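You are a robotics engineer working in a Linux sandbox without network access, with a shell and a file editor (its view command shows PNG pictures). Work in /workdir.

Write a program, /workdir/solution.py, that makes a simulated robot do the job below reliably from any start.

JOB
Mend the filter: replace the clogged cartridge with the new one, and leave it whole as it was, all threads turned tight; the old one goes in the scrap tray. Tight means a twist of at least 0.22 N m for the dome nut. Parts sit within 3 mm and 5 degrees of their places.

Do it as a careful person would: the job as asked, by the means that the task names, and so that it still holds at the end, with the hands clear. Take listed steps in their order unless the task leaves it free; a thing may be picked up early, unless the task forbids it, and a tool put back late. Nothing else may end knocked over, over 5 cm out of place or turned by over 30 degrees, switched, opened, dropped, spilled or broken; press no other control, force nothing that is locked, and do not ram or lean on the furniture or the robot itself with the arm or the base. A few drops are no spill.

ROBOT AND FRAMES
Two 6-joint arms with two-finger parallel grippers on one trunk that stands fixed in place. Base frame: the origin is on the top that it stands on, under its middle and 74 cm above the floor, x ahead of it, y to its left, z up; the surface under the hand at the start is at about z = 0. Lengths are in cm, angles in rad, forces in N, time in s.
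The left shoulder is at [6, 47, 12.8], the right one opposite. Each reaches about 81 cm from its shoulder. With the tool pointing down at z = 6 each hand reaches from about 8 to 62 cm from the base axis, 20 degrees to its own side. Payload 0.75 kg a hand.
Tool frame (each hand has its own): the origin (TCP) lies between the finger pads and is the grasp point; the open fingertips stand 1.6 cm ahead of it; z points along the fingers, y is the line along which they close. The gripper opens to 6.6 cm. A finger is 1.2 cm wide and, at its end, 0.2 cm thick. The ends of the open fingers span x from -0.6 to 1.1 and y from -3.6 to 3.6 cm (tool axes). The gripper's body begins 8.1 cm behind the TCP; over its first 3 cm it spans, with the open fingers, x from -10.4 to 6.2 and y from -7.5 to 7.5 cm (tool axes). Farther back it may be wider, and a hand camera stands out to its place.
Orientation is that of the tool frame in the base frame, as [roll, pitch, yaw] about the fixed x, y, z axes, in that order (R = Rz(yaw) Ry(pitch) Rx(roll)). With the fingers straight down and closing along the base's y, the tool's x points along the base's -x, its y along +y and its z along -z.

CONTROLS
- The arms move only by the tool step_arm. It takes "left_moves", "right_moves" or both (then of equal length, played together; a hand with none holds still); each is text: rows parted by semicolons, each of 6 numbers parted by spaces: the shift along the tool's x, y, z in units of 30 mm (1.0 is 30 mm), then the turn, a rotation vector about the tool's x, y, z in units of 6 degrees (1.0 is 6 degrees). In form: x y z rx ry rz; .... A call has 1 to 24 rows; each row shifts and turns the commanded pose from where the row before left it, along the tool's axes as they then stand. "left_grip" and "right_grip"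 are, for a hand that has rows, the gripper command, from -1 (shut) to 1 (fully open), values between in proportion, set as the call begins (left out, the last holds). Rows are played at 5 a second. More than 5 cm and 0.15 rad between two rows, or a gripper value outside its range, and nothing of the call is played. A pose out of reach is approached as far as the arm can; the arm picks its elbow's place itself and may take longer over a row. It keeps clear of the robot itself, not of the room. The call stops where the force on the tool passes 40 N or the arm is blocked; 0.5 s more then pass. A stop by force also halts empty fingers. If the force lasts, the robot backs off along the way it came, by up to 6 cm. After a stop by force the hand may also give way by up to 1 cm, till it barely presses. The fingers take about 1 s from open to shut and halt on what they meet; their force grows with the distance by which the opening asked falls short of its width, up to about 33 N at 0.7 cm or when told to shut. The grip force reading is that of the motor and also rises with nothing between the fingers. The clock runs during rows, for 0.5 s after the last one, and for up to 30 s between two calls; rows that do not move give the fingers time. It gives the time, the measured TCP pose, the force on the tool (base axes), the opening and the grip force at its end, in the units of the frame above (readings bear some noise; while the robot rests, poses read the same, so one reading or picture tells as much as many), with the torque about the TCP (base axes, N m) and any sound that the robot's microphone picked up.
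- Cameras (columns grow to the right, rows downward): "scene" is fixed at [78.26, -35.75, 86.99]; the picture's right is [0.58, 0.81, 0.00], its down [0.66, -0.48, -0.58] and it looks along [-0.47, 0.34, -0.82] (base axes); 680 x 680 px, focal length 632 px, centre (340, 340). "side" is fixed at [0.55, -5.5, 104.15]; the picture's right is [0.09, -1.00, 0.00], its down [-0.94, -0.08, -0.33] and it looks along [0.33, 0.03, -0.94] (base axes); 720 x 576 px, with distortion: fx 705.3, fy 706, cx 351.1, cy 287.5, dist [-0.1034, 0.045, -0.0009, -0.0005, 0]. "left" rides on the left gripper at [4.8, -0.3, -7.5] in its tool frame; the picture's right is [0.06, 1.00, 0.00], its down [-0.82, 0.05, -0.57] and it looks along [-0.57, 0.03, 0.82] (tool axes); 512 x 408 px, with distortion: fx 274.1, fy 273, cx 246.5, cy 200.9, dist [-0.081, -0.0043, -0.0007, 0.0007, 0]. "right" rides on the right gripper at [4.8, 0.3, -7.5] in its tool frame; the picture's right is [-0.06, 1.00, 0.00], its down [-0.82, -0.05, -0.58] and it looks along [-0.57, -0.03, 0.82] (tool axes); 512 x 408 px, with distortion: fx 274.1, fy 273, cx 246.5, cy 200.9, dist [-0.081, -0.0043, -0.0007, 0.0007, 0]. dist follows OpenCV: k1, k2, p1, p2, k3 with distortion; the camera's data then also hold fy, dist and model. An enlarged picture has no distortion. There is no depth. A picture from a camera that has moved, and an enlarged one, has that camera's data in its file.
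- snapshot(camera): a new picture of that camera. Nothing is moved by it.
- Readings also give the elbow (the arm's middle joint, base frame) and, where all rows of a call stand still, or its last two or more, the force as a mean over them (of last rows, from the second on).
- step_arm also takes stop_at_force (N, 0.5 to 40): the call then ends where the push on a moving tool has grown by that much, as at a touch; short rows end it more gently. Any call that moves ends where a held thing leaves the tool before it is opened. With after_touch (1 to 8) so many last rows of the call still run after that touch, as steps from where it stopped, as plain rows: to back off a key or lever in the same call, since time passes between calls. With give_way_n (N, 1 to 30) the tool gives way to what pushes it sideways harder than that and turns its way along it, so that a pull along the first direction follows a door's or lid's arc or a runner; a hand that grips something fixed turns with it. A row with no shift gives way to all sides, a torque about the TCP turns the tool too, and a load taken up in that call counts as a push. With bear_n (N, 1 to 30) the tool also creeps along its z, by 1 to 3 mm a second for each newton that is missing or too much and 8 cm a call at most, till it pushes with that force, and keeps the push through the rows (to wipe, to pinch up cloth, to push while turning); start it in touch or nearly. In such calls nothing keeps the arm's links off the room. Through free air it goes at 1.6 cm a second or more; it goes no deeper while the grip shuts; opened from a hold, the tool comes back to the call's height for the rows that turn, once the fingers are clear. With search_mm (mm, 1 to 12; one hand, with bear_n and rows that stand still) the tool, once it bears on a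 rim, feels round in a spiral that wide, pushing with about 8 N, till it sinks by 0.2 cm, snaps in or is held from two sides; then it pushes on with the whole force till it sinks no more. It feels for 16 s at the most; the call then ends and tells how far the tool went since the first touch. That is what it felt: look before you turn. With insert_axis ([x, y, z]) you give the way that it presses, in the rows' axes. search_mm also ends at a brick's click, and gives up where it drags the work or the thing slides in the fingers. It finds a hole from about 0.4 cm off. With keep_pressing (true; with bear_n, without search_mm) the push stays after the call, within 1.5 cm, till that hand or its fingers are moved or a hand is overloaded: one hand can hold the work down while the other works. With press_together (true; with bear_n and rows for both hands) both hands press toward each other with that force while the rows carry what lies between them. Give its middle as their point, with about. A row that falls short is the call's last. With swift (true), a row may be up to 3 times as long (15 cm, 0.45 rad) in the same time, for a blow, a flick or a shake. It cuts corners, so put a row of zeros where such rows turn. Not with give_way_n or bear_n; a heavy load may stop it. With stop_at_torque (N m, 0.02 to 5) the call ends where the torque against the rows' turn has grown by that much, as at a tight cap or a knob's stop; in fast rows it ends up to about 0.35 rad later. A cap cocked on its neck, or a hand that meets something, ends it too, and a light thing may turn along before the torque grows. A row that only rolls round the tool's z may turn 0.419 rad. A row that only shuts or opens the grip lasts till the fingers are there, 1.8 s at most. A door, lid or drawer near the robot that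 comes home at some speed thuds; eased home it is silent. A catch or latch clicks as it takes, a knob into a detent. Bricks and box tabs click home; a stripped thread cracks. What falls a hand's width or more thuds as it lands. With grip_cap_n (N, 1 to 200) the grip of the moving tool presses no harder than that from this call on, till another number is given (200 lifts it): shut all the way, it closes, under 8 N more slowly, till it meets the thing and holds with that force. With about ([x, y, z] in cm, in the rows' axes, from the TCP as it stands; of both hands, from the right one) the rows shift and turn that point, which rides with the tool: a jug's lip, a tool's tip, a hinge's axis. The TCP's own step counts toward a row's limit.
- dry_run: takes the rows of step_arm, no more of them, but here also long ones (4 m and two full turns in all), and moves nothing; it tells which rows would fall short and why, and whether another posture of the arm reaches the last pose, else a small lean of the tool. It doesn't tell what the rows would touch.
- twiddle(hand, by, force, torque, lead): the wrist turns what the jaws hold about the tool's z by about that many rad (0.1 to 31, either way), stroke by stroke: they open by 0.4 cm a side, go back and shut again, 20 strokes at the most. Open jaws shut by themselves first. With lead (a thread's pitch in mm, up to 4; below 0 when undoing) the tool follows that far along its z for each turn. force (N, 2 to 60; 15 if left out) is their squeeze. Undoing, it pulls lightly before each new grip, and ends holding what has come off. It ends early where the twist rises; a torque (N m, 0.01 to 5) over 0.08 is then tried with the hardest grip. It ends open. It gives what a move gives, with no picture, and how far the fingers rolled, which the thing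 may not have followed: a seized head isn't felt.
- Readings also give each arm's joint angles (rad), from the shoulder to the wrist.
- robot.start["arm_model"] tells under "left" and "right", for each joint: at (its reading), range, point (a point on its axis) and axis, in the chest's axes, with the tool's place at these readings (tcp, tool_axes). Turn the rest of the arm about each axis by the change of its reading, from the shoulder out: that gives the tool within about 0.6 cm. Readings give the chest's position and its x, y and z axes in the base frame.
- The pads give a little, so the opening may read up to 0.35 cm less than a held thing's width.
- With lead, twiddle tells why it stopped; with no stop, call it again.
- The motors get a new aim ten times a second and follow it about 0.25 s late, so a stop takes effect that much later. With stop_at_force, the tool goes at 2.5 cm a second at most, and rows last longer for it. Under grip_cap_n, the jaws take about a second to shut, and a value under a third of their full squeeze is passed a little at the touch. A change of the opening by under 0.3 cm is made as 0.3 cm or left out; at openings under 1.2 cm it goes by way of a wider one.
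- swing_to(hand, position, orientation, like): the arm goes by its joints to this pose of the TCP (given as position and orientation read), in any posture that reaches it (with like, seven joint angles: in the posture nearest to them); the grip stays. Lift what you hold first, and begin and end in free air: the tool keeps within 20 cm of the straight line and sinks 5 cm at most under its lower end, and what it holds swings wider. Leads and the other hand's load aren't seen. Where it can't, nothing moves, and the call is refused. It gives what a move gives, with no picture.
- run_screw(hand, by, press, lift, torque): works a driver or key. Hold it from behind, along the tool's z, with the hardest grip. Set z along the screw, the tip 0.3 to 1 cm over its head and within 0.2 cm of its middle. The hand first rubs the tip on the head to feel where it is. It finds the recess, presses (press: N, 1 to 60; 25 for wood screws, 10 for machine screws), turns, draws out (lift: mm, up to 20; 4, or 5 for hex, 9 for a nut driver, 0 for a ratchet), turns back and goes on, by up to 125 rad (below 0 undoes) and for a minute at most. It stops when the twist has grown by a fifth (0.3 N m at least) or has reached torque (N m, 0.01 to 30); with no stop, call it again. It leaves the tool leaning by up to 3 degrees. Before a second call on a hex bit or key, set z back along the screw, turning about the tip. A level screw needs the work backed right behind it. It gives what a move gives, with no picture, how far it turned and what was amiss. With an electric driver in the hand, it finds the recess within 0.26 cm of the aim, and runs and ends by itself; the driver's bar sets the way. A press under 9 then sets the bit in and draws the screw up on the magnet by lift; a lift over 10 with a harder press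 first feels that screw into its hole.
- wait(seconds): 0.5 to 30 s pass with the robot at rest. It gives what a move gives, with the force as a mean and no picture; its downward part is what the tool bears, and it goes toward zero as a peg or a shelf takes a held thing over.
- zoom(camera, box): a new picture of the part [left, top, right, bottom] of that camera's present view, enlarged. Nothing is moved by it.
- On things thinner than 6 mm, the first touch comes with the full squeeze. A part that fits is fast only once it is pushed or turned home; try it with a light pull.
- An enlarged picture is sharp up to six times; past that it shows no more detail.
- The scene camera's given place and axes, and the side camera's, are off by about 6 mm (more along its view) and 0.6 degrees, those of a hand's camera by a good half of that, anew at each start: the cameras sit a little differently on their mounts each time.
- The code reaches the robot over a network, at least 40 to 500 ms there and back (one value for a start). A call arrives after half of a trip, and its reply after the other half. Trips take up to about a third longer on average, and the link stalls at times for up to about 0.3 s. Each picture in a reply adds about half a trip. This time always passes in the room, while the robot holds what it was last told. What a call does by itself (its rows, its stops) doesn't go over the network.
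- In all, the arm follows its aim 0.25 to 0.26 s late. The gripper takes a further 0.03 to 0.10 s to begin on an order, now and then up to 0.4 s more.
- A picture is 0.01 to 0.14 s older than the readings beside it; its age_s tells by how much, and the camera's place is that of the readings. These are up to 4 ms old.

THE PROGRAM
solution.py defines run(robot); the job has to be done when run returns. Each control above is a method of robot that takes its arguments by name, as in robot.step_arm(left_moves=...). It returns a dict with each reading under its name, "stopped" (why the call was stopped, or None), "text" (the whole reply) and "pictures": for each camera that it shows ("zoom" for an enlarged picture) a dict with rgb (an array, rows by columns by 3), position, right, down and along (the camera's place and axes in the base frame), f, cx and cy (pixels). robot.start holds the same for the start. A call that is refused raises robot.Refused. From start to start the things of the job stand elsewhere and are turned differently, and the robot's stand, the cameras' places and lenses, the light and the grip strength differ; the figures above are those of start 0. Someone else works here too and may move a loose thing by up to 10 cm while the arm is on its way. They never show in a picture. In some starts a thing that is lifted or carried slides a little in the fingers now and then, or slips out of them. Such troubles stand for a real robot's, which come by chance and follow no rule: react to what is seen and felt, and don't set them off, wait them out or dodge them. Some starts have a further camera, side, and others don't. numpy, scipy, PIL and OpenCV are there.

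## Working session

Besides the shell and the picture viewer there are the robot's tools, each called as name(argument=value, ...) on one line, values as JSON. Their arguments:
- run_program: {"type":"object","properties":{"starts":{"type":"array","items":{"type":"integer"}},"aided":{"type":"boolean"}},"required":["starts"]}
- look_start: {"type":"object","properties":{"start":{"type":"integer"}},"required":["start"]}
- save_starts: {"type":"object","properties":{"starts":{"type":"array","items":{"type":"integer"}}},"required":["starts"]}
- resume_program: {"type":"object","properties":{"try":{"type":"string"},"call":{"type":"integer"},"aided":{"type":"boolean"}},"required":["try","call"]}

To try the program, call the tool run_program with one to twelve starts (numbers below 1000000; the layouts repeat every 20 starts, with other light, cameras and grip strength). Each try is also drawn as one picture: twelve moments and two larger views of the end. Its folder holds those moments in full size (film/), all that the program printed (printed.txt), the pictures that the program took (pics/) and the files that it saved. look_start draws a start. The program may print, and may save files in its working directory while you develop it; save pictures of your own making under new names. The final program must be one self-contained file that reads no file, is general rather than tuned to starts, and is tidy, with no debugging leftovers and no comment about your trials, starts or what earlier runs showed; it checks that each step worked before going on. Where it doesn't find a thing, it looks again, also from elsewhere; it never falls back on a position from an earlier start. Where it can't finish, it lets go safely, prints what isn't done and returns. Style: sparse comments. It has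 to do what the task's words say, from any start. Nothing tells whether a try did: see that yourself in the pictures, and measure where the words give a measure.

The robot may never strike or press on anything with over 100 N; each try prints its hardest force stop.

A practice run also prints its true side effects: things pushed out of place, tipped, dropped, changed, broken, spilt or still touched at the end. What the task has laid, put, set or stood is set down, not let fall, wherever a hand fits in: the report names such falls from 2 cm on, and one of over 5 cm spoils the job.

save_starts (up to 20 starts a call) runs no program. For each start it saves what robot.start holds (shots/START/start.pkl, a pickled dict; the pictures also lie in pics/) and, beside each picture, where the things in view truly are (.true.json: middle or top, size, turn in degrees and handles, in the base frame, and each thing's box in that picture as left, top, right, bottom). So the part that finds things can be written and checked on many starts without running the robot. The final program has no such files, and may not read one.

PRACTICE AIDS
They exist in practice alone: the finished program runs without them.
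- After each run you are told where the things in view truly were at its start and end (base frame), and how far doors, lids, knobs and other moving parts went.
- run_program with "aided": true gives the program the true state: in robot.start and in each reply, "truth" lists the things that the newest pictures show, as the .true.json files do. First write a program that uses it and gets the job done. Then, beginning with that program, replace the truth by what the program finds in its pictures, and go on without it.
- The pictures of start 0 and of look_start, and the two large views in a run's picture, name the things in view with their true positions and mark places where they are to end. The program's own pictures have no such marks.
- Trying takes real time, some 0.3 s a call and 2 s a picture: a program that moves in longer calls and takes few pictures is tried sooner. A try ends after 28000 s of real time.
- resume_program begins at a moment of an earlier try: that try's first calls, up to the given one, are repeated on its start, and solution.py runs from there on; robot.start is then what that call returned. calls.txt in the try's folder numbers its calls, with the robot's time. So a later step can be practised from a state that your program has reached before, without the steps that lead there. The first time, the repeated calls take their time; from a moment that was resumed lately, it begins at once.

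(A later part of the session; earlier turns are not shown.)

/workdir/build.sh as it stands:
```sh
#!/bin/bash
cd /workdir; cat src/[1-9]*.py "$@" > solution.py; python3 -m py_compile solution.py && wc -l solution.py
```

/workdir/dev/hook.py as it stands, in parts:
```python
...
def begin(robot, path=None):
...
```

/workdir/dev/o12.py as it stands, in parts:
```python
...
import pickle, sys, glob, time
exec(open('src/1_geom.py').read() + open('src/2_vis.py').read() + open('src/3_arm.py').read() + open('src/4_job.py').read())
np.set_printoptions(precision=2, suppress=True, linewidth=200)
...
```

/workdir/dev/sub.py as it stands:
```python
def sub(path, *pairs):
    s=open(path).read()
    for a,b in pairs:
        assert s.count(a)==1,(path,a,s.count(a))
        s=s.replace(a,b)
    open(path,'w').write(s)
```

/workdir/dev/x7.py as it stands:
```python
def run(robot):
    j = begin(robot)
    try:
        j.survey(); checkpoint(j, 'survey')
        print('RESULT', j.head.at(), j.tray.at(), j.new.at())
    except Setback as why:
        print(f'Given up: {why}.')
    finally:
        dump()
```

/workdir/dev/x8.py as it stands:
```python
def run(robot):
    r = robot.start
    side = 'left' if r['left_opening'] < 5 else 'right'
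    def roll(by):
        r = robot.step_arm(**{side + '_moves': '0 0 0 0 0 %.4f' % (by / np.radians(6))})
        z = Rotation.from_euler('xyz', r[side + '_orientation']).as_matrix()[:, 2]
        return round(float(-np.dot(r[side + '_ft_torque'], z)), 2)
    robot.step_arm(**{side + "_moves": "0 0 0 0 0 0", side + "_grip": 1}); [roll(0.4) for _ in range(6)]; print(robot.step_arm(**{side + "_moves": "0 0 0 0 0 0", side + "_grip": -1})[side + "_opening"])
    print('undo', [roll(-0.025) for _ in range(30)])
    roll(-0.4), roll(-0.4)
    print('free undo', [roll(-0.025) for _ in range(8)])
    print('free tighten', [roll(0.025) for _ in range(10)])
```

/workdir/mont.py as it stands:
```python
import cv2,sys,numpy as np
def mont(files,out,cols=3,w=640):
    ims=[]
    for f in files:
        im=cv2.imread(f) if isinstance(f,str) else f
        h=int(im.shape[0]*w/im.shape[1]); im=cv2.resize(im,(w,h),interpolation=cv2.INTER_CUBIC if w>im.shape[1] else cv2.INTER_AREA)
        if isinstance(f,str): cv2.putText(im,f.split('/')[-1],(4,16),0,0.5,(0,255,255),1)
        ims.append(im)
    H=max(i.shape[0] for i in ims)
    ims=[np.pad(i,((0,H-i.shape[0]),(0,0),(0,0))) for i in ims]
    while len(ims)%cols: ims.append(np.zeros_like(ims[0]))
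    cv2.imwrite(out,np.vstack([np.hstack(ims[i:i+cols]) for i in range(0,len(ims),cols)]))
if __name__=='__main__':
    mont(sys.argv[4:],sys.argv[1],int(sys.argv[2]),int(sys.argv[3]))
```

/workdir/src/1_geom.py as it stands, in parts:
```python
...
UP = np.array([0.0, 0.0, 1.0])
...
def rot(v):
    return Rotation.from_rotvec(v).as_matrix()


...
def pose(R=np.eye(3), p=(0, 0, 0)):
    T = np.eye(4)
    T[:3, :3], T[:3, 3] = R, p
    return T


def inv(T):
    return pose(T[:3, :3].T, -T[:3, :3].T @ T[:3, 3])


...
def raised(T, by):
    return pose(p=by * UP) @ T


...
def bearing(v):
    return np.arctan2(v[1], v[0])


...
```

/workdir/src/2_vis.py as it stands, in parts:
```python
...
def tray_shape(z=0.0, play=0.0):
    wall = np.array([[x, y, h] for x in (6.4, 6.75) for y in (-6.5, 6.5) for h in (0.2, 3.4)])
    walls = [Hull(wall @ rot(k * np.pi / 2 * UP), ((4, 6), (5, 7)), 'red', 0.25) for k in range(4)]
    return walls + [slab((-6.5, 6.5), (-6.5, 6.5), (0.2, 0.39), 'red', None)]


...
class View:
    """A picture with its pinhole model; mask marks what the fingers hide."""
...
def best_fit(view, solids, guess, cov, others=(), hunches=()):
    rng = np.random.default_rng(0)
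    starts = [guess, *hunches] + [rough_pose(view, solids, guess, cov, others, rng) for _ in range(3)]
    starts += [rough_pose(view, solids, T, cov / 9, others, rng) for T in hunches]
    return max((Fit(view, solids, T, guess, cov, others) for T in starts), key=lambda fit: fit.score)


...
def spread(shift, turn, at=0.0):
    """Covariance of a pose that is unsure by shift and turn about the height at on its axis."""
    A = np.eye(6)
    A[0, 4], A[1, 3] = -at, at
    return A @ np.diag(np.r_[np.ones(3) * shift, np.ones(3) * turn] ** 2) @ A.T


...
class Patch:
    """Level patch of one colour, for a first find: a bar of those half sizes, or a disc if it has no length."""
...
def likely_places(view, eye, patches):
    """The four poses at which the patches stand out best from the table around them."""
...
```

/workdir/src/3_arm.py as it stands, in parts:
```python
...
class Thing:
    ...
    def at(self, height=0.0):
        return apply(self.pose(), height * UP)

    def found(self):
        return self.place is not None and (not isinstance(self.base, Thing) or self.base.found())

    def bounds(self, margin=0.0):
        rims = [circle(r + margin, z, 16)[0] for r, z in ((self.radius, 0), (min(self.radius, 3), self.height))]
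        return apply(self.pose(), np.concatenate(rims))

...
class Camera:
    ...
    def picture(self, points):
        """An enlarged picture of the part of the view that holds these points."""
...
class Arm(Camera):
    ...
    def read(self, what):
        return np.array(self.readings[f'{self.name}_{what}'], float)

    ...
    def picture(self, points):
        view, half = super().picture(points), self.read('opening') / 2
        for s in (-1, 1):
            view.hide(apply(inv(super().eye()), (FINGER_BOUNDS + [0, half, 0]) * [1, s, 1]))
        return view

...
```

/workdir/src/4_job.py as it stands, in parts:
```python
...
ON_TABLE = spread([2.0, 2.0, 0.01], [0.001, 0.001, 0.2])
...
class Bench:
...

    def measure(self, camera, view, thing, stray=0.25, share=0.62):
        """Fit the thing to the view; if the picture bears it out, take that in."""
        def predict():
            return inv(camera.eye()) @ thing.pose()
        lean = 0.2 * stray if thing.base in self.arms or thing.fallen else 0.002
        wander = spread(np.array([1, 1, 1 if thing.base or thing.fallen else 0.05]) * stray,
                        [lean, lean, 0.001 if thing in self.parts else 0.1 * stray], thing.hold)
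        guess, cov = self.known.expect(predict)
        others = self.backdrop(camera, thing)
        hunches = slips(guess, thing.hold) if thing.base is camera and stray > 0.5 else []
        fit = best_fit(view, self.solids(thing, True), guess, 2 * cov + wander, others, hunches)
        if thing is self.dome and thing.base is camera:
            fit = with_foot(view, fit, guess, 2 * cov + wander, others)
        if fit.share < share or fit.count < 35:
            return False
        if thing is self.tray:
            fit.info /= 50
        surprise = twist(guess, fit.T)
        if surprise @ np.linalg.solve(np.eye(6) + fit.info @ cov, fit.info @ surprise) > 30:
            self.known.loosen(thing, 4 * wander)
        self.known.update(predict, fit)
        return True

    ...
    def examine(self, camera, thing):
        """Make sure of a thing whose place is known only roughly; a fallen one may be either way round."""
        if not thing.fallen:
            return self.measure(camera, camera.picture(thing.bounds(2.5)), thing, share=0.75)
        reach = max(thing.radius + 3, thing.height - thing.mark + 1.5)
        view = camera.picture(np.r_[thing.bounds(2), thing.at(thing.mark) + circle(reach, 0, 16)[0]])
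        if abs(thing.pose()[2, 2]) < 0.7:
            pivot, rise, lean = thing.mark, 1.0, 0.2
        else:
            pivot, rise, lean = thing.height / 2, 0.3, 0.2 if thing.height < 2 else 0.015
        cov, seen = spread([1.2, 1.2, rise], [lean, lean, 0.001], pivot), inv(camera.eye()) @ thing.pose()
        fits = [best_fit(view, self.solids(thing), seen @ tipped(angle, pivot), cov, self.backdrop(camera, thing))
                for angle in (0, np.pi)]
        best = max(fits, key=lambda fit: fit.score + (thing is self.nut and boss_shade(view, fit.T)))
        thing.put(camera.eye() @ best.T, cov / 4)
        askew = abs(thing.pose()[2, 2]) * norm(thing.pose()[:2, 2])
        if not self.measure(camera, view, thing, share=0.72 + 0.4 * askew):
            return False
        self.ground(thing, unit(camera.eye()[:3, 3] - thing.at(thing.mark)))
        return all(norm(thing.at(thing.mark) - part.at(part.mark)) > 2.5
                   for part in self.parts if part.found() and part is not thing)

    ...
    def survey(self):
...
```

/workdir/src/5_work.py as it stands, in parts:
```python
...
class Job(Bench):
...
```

View /workdir/my/m221.png

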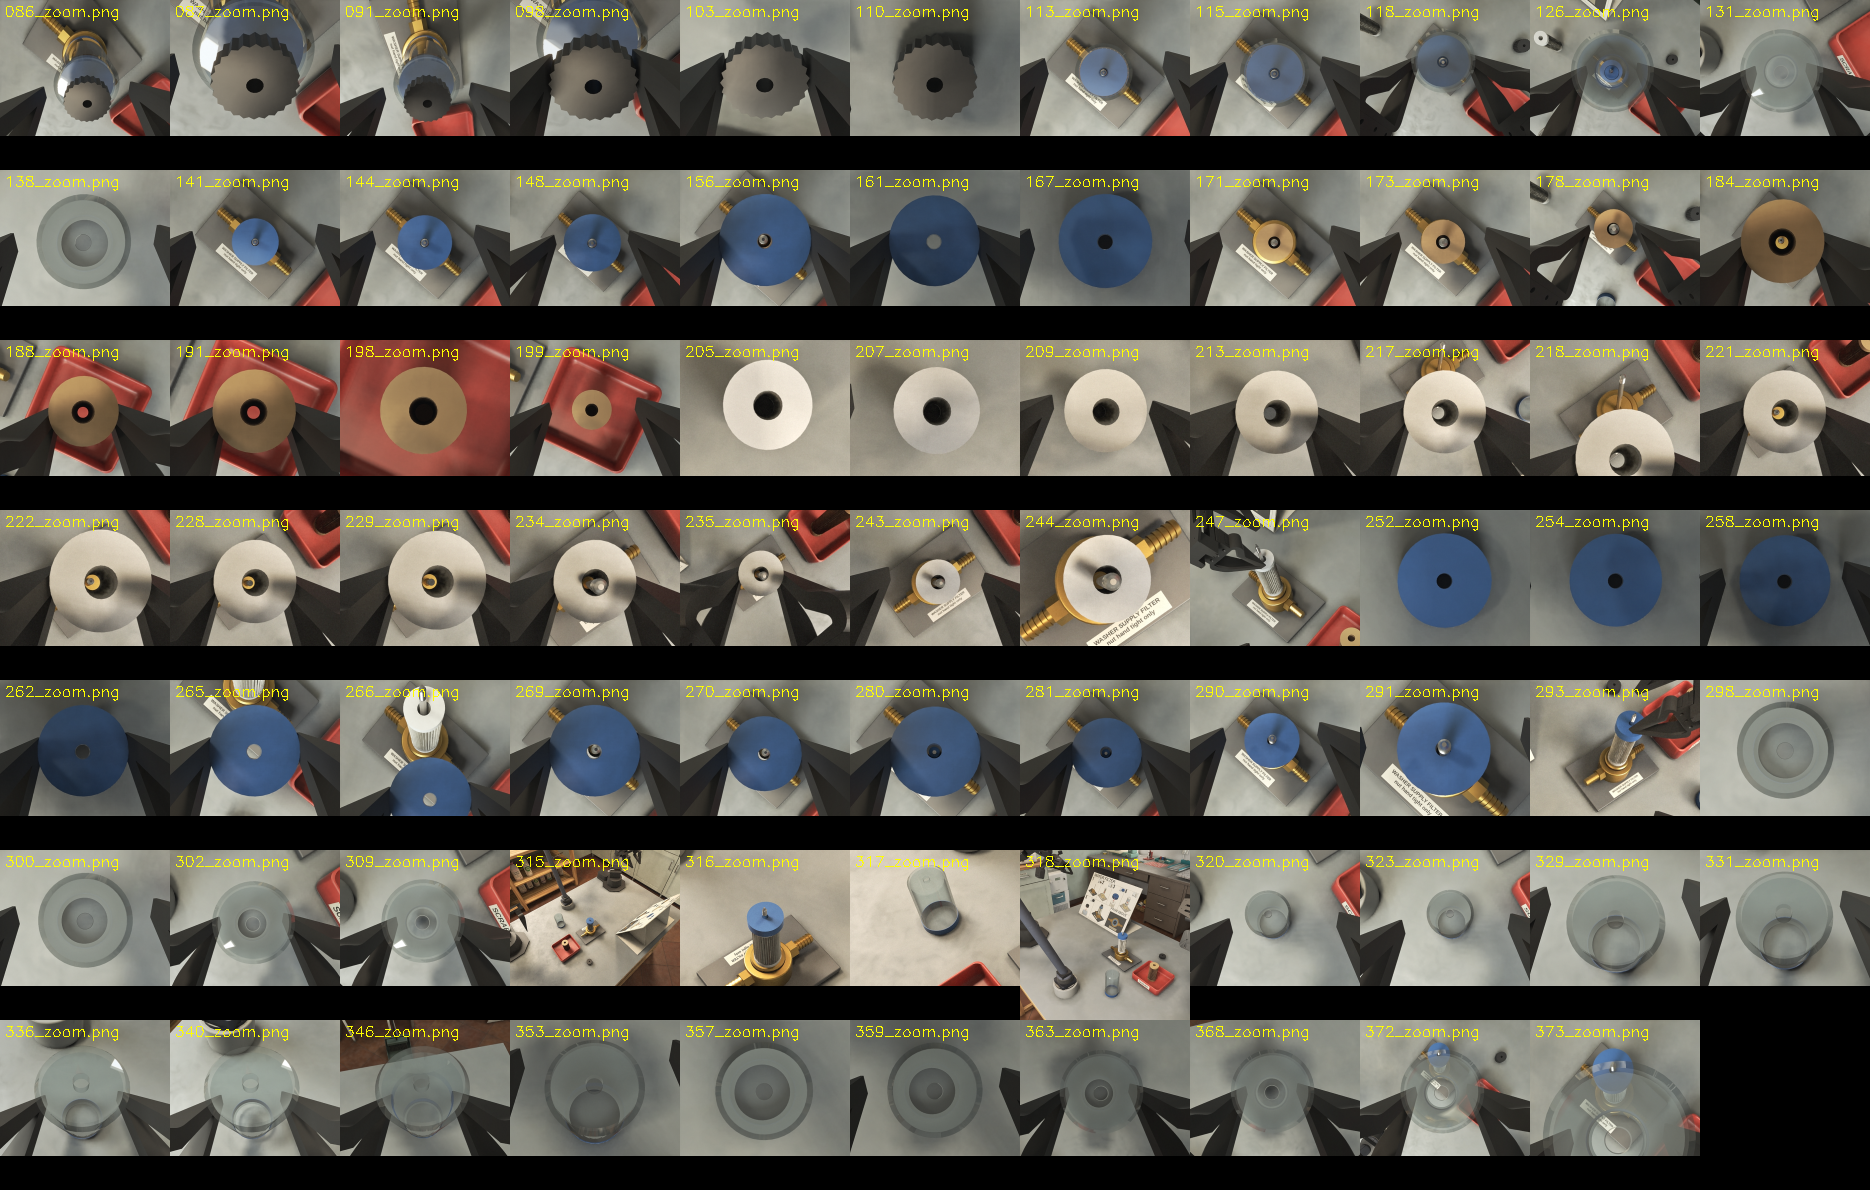

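View /workdir/my/m228.png

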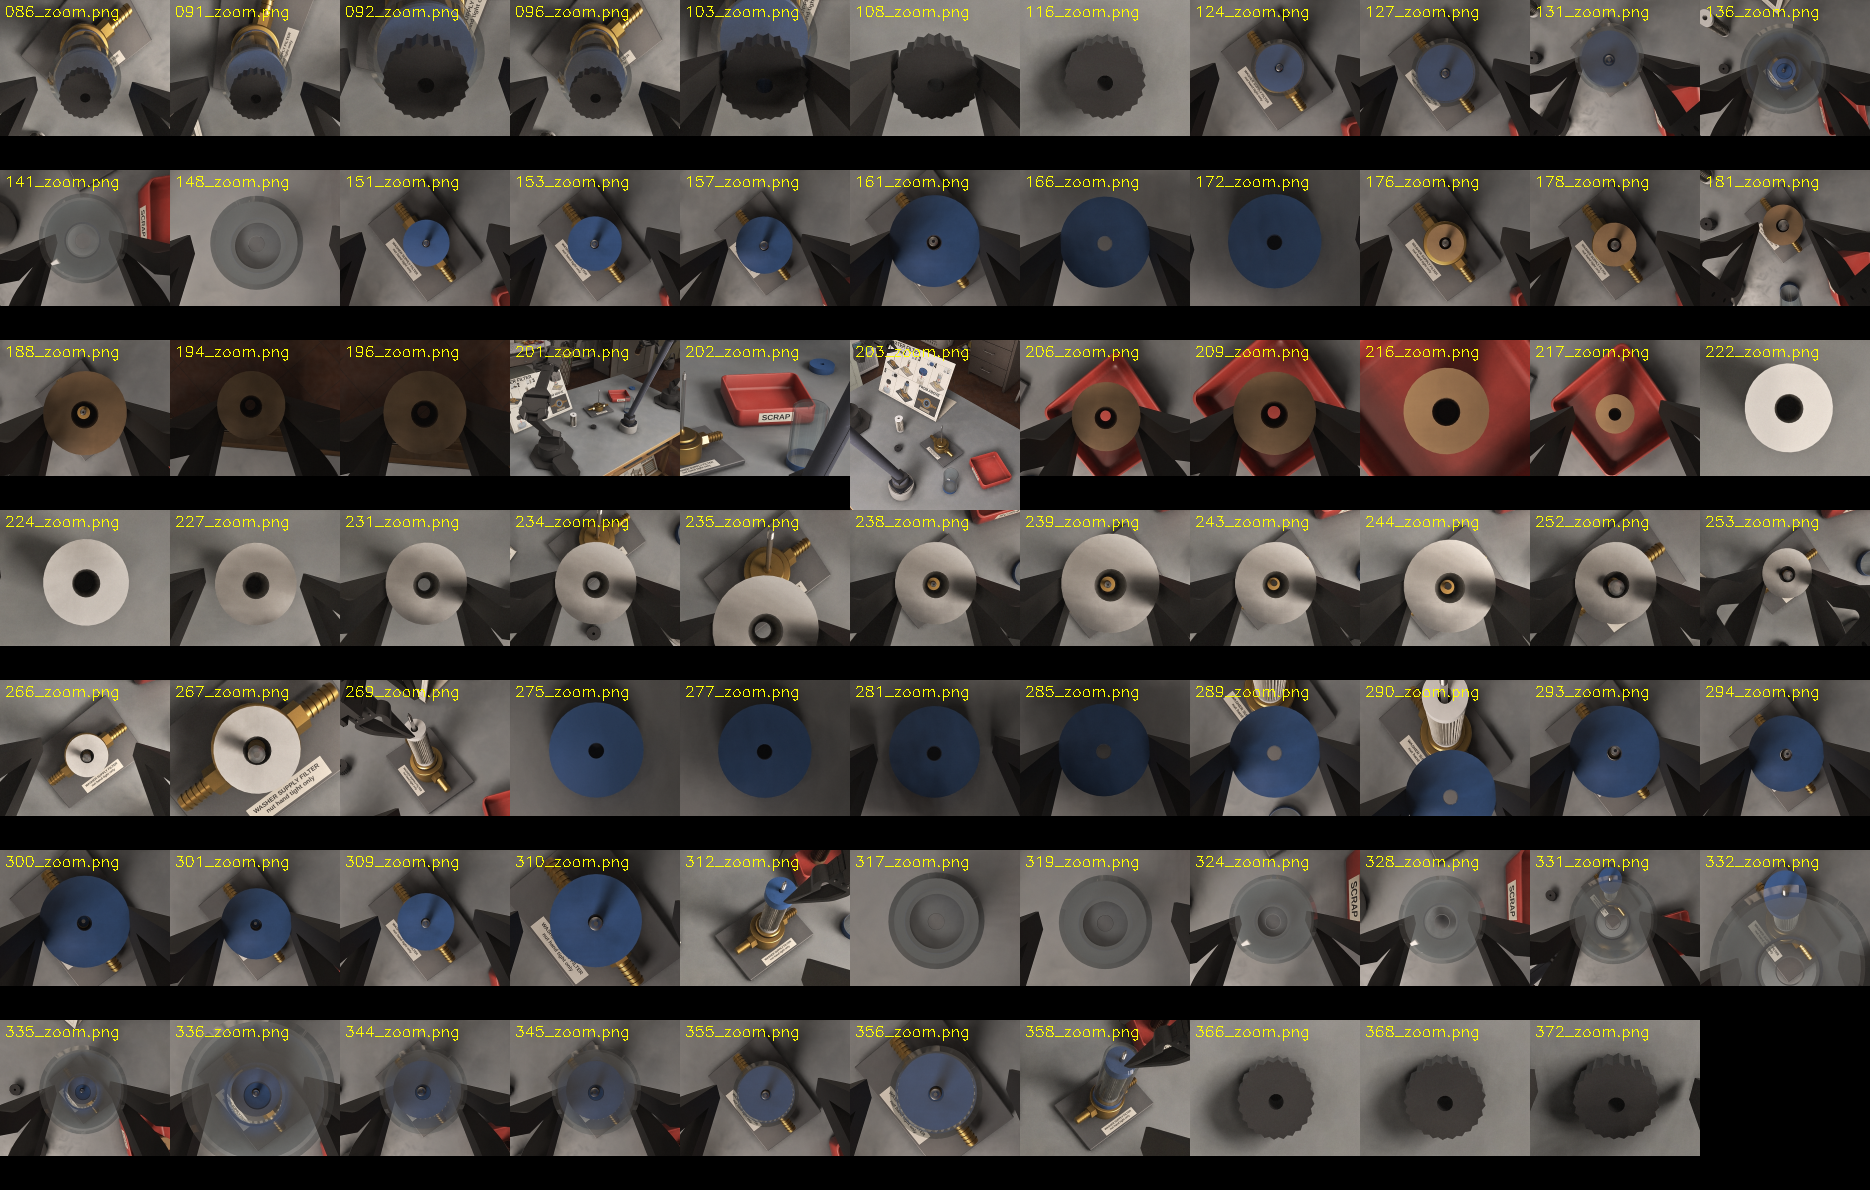

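View /workdir/my/m230.png

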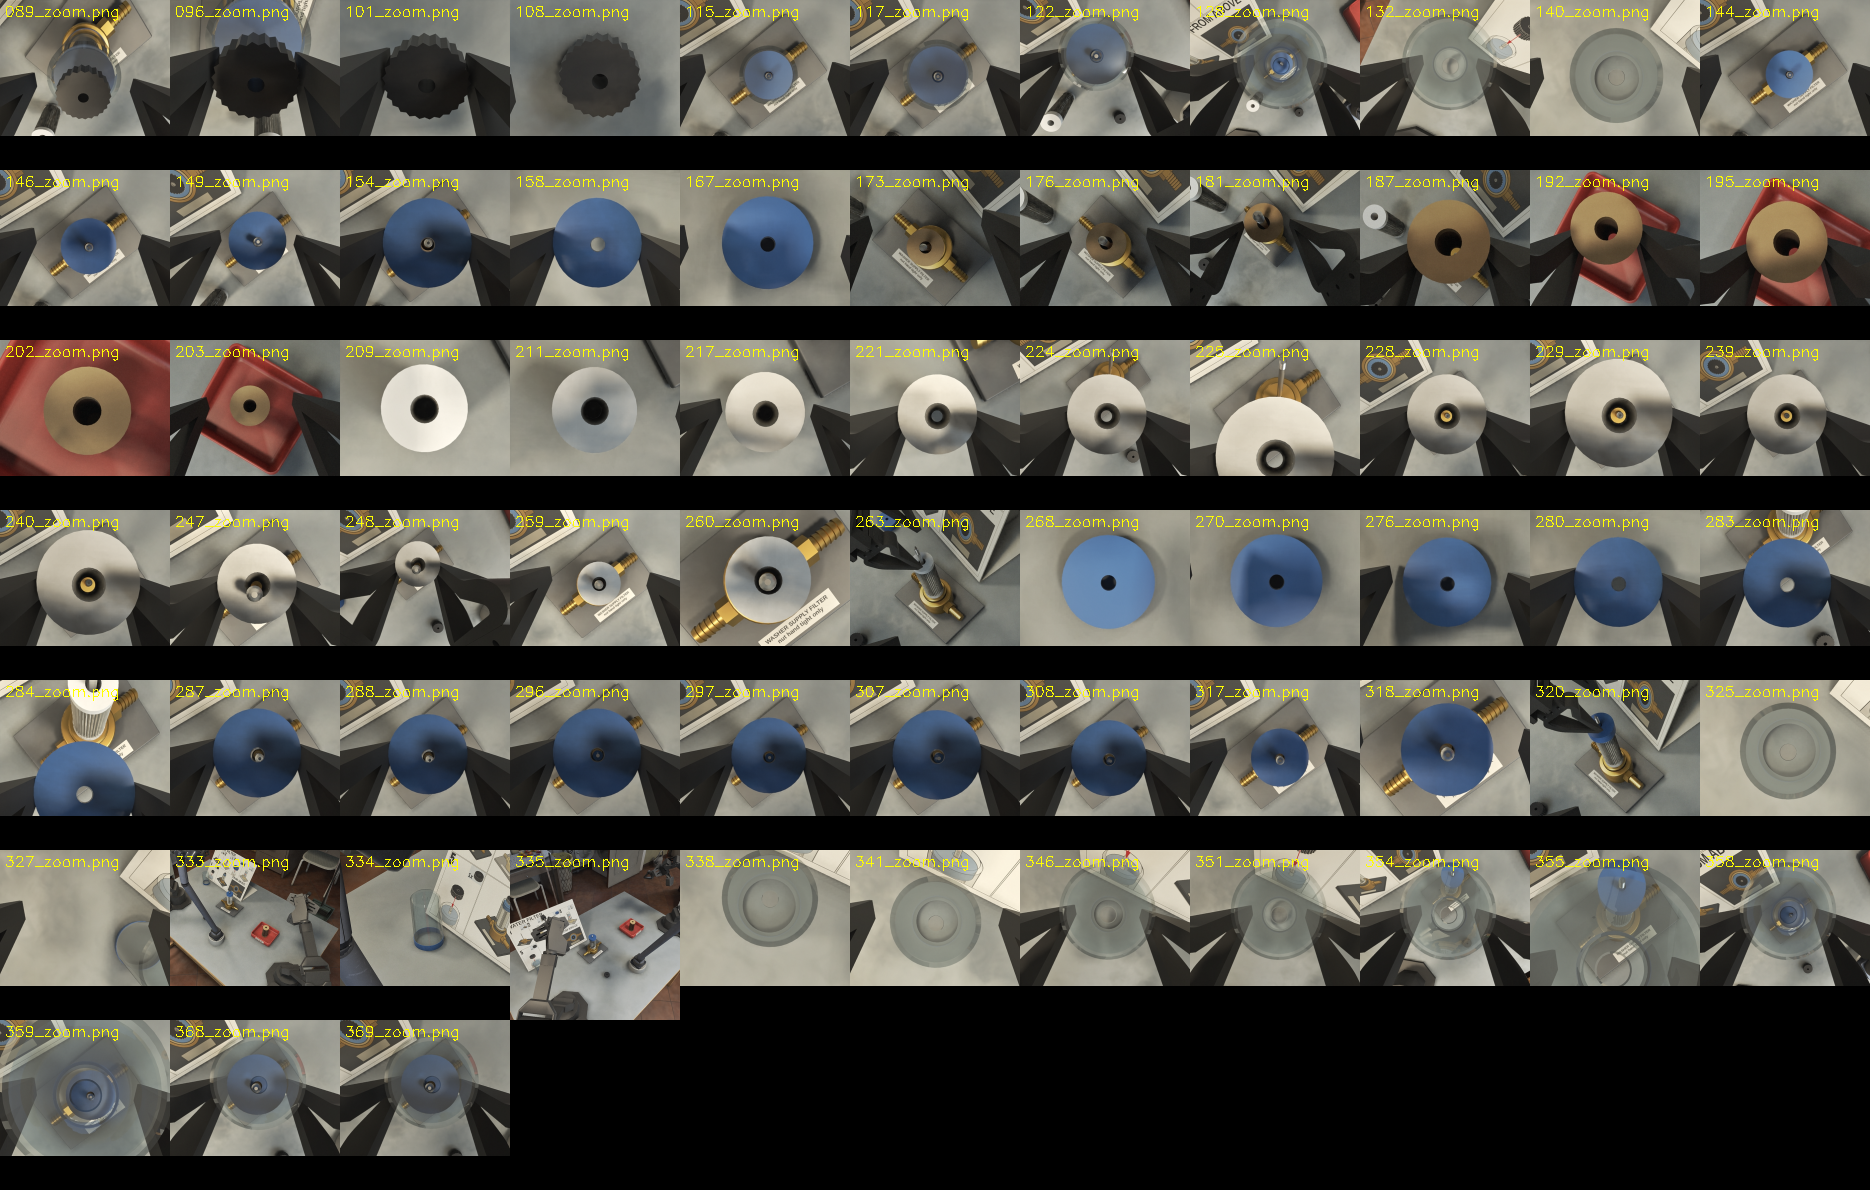

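```bash
cd /workdir && cat src/1_geom.py dev/x8.py > solution.py
```

```text
(no output)
```

resume_program(try="047_start222", call=418)

```text
start 222: the program ran to its end; ended at 807 s after 58 calls; force stops 0; side effects: wf nut is still touched; picture: runs/048_start222/film.png
truly, at the start (base frame, cm): filter head middle [29.3, 1.9, 8.0], turned -89.0 degrees; new cartridge middle [26.6, 25.5, 4.0], turned -94.0 degrees; pressure disc middle [29.3, 1.9, 13.4], turned -89.0 degrees; filter dome middle [29.3, 1.9, 9.4], turned -89.0 degrees; dome nut middle [29.3, 1.9, 15.4], turned -89.0 degrees; clogged cartridge middle [29.3, 1.9, 8.8], turned -89.0 degrees; scrap top [29.6, -16.9, 0.4], turned -83.0 degrees; scrap tray middle [29.6, -16.9, 1.8], turned -83.0 degrees; filter leaflet middle [51.1, 30.9, 13.3], turned -84.0 degrees
truly, at the end (base frame, cm): filter head middle [29.3, 1.9, 8.0], turned -89.0 degrees; new cartridge middle [29.4, 1.9, 8.8], turned -112.0 degrees; pressure disc middle [29.4, 1.9, 13.4], turned -89.0 degrees; filter dome middle [29.4, 1.9, 9.4], turned -88.0 degrees; dome nut middle [29.3, 1.9, 15.5], turned -50.0 degrees; clogged cartridge middle [29.7, -16.8, 4.4], turned -101.0 degrees; scrap top [29.6, -16.9, 0.4], turned -83.0 degrees; scrap tray middle [29.6, -16.9, 1.8], turned -83.0 degrees; filter leaflet middle [51.1, 30.9, 13.3], turned -84.0 degrees
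3.28
undo [-0.21, -0.37, -0.41, -0.35, -0.3, -0.3, -0.28, -0.25, -0.23, -0.23, -0.19, -0.2, -0.18, -0.18, -0.17, -0.15, -0.12, -0.09, -0.1, -0.08, -0.04, -0.03, -0.05, -0.06, -0.04, -0.05, -0.05, -0.09, -0.07, -0.06]
free undo [-0.11, -0.05, -0.1, -0.07, -0.06, -0.09, -0.06, -0.06]
free tighten [0.05, 0.08, 0.04, 0.04, 0.05, 0.04, 0.09, 0.05, 0.04, 0.05]
```

resume_program(try="047_start234", call=439)

```text
start 234: the program ran to its end; ended at 921 s after 58 calls; force stops 0; side effects: wf nut is still touched; picture: runs/049_start234/film.png
truly, at the start (base frame, cm): filter head middle [20.9, 2.8, 8.0], turned -87.0 degrees; new cartridge middle [17.8, 17.6, 4.0], turned -104.0 degrees; pressure disc middle [20.9, 2.8, 13.4], turned -87.0 degrees; filter dome middle [20.9, 2.8, 9.4], turned -87.0 degrees; dome nut middle [20.9, 2.8, 15.4], turned -87.0 degrees; clogged cartridge middle [20.9, 2.8, 8.8], turned -87.0 degrees; scrap top [23.6, -31.0, 0.4], turned -93.0 degrees; filter leaflet middle [40.8, 23.8, 13.3], turned -84.0 degrees; scrap tray middle [23.6, -31.0, 1.8], turned -93.0 degrees
truly, at the end (base frame, cm): filter head middle [21.0, 2.9, 8.0], turned -86.0 degrees; new cartridge middle [21.0, 2.9, 8.8], turned -106.0 degrees; pressure disc middle [21.0, 3.0, 13.4], turned -86.0 degrees; filter dome middle [21.1, 2.9, 9.4], turned -86.0 degrees; dome nut middle [21.0, 2.9, 15.5], turned -25.0 degrees; clogged cartridge middle [23.6, -30.6, 4.4], turned -115.0 degrees; scrap top [23.6, -31.0, 0.4], turned -93.0 degrees; filter leaflet middle [40.8, 23.8, 13.3], turned -84.0 degrees; scrap tray middle [23.6, -31.0, 1.8], turned -93.0 degrees
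3.28
undo [-0.15, -0.35, -0.37, -0.33, -0.32, -0.31, -0.28, -0.24, -0.26, -0.25, -0.18, -0.19, -0.16, -0.17, -0.17, -0.12, -0.17, -0.11, -0.06, -0.07, -0.08, -0.05, -0.04, -0.0, -0.05, -0.02, -0.07, -0.05, -0.03, -0.04]
free undo [-0.02, -0.05, -0.06, -0.06, -0.07, -0.05, -0.06, -0.06]
free tighten [0.07, 0.06, 0.04, 0.04, 0.07, 0.04, 0.08, 0.05, 0.08, 0.08]
```

```bash
cd /workdir && ./build.sh dev/hook.py dev/x7.py
```

```text
1574 solution.py
```

run_program(starts=[228], aided=true)

```text
start 228: the program ran to its end; ended at 47 s after 26 calls; force stops 0; side effects: none; picture: runs/050_start228/film.png
truly, at the start (base frame, cm): filter head middle [25.5, 2.0, 8.0], turned -98.0 degrees; new cartridge middle [20.7, 24.9, 4.0], turned -112.0 degrees; pressure disc middle [25.5, 2.0, 13.4], turned -98.0 degrees; filter dome middle [25.5, 2.0, 9.4], turned -98.0 degrees; dome nut middle [25.5, 2.0, 15.4], turned -98.0 degrees; clogged cartridge middle [25.5, 2.0, 8.8], turned -98.0 degrees; scrap top [30.4, -20.8, 0.4], turned -119.0 degrees; scrap tray middle [30.4, -20.8, 1.8], turned -119.0 degrees; filter leaflet middle [43.8, 37.4, 13.3], turned -84.0 degrees
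truly, at the end (base frame, cm): filter head middle [25.5, 2.0, 8.0], turned -98.0 degrees; new cartridge middle [20.7, 24.9, 4.0], turned -112.0 degrees; pressure disc middle [25.5, 2.0, 13.4], turned -98.0 degrees; filter dome middle [25.5, 2.0, 9.4], turned -98.0 degrees; dome nut middle [25.5, 2.0, 15.4], turned -98.0 degrees; clogged cartridge middle [25.5, 2.0, 8.8], turned -98.0 degrees; scrap top [30.4, -20.8, 0.4], turned -119.0 degrees; filter leaflet middle [43.8, 37.4, 13.3], turned -84.0 degrees; scrap tray middle [30.4, -20.8, 1.8], turned -119.0 degrees
  t22 v2 f1 left filter head NO 0.33/150 jump [-0. -0.  0.] at [35.5  25.5   7.95] tilt 0.0 true [25.5, 2.0, 8.0] 0 -98.0 
  t22 v3 f2 left filter head NO 0.40/206 jump [0. 0. 0.] at [38.   21.75  7.95] tilt 0.0 true [25.5, 2.0, 8.0] 0 -98.0 
  t22 v4 f3 left scrap tray ok 0.96/104 jump [ 1.87  2.33 -1.13] at [ 27.28 -29.91   1.75] tilt 0.0 true [30.4, -20.8, 1.8] 0 -119.0 
  t22 v5 f4 left new cartridge ok 0.93/153 jump [-0.04  0.15  0.44] at [20.23 23.92  4.  ] tilt 0.4 true [20.7, 24.9, 4.0] 0 -112.0 
  t29 v7 f5 left filter head ok 0.90/465 jump [-0.05 -1.34  0.11] at [23.8   0.74  7.95] tilt 0.0 true [25.5, 2.0, 8.0] 0 -98.0 
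  t46 v14 f7 right scrap tray ok 1.00/108 jump [-0.01  0.34  0.01] at [ 30.79 -21.28   1.75] tilt 0.0 true [30.4, -20.8, 1.8] 0 -119.0 
CHECKPOINT survey call 26 t 46.2
RESULT [23.8   0.74 -0.  ] [ 30.79 -21.28  -0.  ] [20.   24.03  0.01]
```

```bash
cd /workdir && ls runs/047_start228/pics/*zoom.png | awk -F/ '{n=substr($4,1,3)+0; if(n<36) print}' > /tmp/l; python3 mont.py my/m228.png 6 260 $(cat /tmp/l); cat runs/047_start228/pics/194_zoom.json | tr -d ' \n' | cut -c1-400
```

```text
{"position":[66.98,-16.74,19.38],"right":[0.0465,-0.9975,-0.053],"down":[-0.9977,-0.049,0.0485],"along":[-0.0511,0.0507,-0.9975],"f":366.3,"cx":230.7,"cy":243.7,"age_s":0.096}
```

View /workdir/my/m228.png

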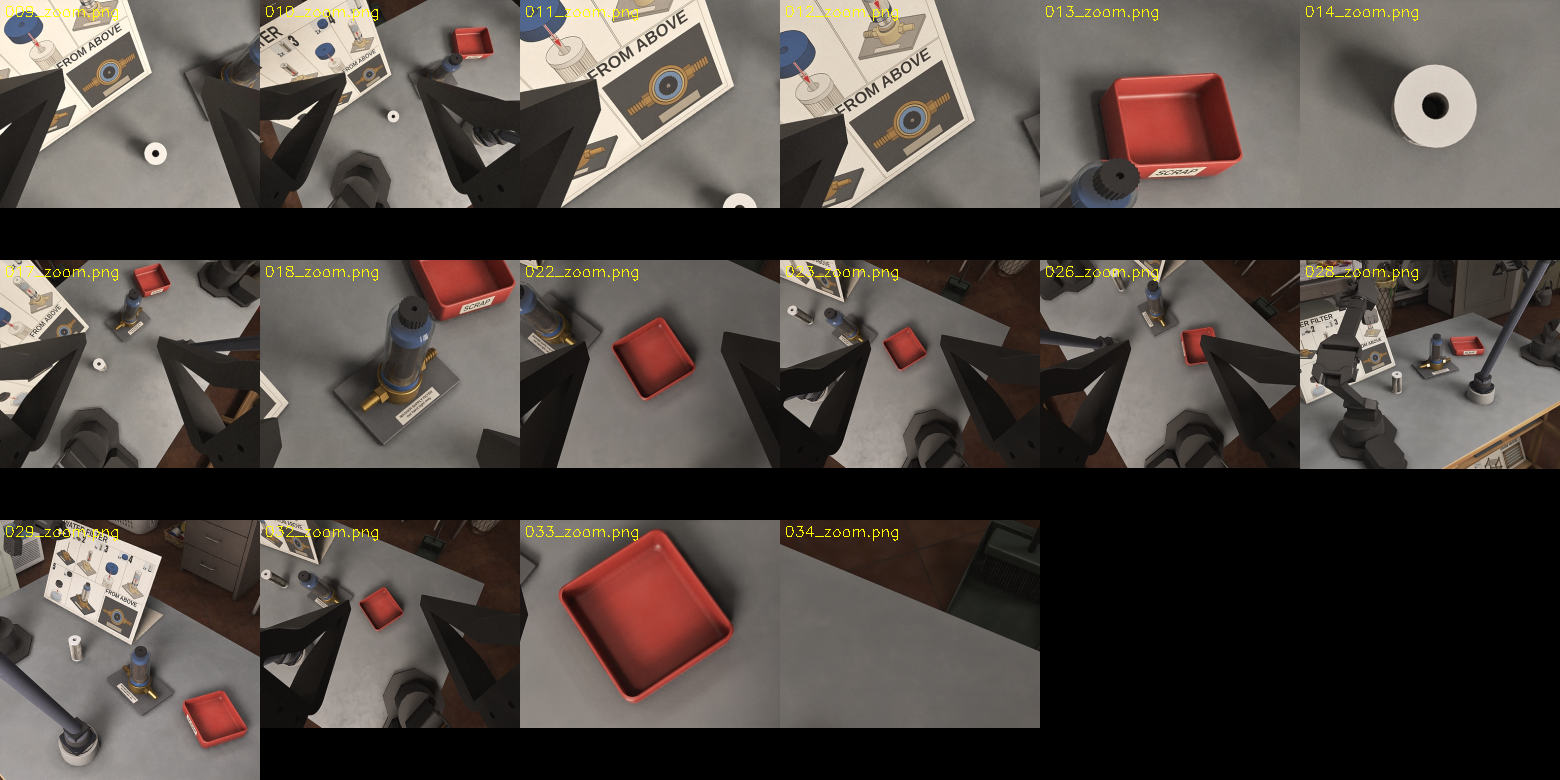

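```bash
cd /workdir && cat > dev/o19.py <<'E'
import glob, json, sys
exec(''.join(open(f).read() for f in sorted(glob.glob('src/[1-9]*.py'))))
np.set_printoptions(precision=2, suppress=True)
def load(p):
    return View(dict(json.load(open(p + '.json')), rgb=cv2.imread(p + '.png')[..., ::-1].copy()))
D = 'runs/047_start228/pics/'
o = load(D + '032_zoom')
patches = [Patch('red', 3.5, 6.7, 6.7), Patch('red', 0, 6.5, 6.5)]
places = likely_places(o, o.place, patches)
for P in places: print(P[:3, 3], np.degrees(bearing(P[:3, 0])))
for n, P in zip(('033', '034'), places):
    v = load(D + n + '_zoom')
    for dz in (-1.5, 0, 1.5):
        out = ''
        for yaw in (-0.78, -0.52, -0.26, 0, 0.26, 0.52):
            guess = inv(raised(v.place, dz)) @ P @ pose(rot(yaw * UP))
            f = best_fit(v, tray_shape(), guess, 2 * (ON_TABLE + spread([1, 1, 0.7], 0.03)))
            out += ' | %.2f/%d %3.0f' % (f.share, f.count, np.degrees(bearing((v.place @ f.T)[:3, 0])) % 90)
        print(n, dz, out)
E
python3 dev/o19.py
```

```text
[ 31.25 -21.75   0.  ] 59.99999999999999
[ 66.   -17.25   0.  ] 0.0
[ 65.25 -40.25   0.  ] 0.0
[ 12. -62.   0.] 0.0
033 -1.5  | 0.74/80  60 | 0.99/107  60 | 1.00/81  60 | 0.74/80  60 | 0.99/107  60 | 1.00/108  60
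033 0  | 0.33/34  90 | 1.00/108  60 | 1.00/108  60 | 0.73/79  60 | 0.73/79  60 | 0.73/79  60
033 1.5  | 0.99/107  60 | 1.00/108  60 | 1.00/108  60 | 0.75/81  60 | 1.00/81  60 | 1.00/81  60
034 -1.5  | 0.98/50  90 | 0.98/50  90 | 0.98/50  90 | 0.98/50  90 | 0.98/50   0 | 0.98/50   0
034 0  | 0.96/51  90 | 0.96/51  90 | 0.96/51  90 | 0.96/51   0 | 0.96/51   0 | 0.96/51   0
034 1.5  | 0.95/52   0 | 0.94/51  90 | 0.96/51  90 | 0.96/52   0 | 0.96/52   0 | 0.96/52   0
```

```bash
cd /workdir && python3 - <<'E'
import sys; sys.path.insert(0,'dev')
from sub import sub
sub('src/2_vis.py', ("((4, 6), (5, 7)), 'red', 0.25)", "((4, 6), (5, 7)), 'red', 0.35)"))
sub('src/4_job.py',
("def measure(self, camera, view, thing, stray=0.25, share=0.62):", "def measure(self, camera, view, thing, stray=0.25, share=0.62, count=35):"),
("fit.count < 35:", "fit.count < count:"),
("""            return self.measure(camera, camera.picture(thing.bounds(2.5)), thing, share=0.75)
""","""            share, count = (0.7, 70) if thing is self.tray else (0.75, 35)
            return self.measure(camera, camera.picture(thing.bounds(2.5)), thing, share=share, count=count)
"""))
E
python3 dev/o19.py; timeout 500 python3 dev/o18.py | grep "132\|new'"
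cat > dev/x7.py <<'E'
def run(robot):
    j = begin(robot)
    try:
        j.survey()
    except Setback as why:
        print(f'Given up: {why}.')
    print(' ' * 0, end='')
E
cat > dev/x9.py <<'E'
def run(robot):
    j = Job(robot); log = []
    m = j.measure
    def measure(camera, view, thing, *a, **k):
        ok = m(camera, view, thing, *a, **k)
        if thing is j.tray: log.append('%s %s %.0f %.0f' % (camera.name, ok, *thing.at()[:2]))
        return ok
    j.measure = measure
    j.survey()
    print(log, [t.at()[:2].round(1) if t.found() else None for t in (j.head, j.tray, j.new)])
E
./build.sh dev/x9.py
```

```text
[ 31.25 -21.75   0.  ] 59.99999999999999
[ 66.   -17.25   0.  ] 0.0
[ 65.25 -40.25   0.  ] 0.0
[ 12. -62.   0.] 0.0
033 -1.5  | 1.00/108  61 | 1.00/108  60 | 0.73/79  60 | 0.73/79  60 | 1.00/108  60 | 1.00/108  60
033 0  | 0.37/39  85 | 1.00/108  60 | 0.73/79  60 | 0.73/79  60 | 0.73/79  60 | 0.73/79  60
033 1.5  | 1.00/108  60 | 1.00/108  60 | 1.00/108  60 | 1.00/108  60 | 0.87/94  59 | 0.74/80  60
034 -1.5  | 0.98/50  89 | 0.98/50  89 | 0.98/50  90 | 0.98/50  90 | 0.98/50  90 | 0.98/50   0
034 0  | 0.96/51  89 | 0.98/51  89 | 0.96/51  90 | 0.96/51  90 | 0.96/51   0 | 0.96/51   0
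034 1.5  | 0.95/52   0 | 0.94/51  89 | 0.94/51  90 | 0.94/51  90 | 0.95/52   0 | 0.95/52   0
040_start132  | 0 good 1.00/69 0.3 | 2 good 1.00/69 0.3 | 4 good 1.00/69 0.3 | 6 good 1.00/69 0.3 | 9 rej 0.00/0 9.0
('new', 0) {'good': 20, 'rej': 0, 'BAD': 0}
('new', 2) {'good': 20, 'rej': 0, 'BAD': 0}
('new', 4) {'good': 19, 'rej': 1, 'BAD': 0}
('new', 6) {'good': 17, 'rej': 3, 'BAD': 0}
('new', 9) {'good': 12, 'rej': 8, 'BAD': 0}
1491 solution.py
```

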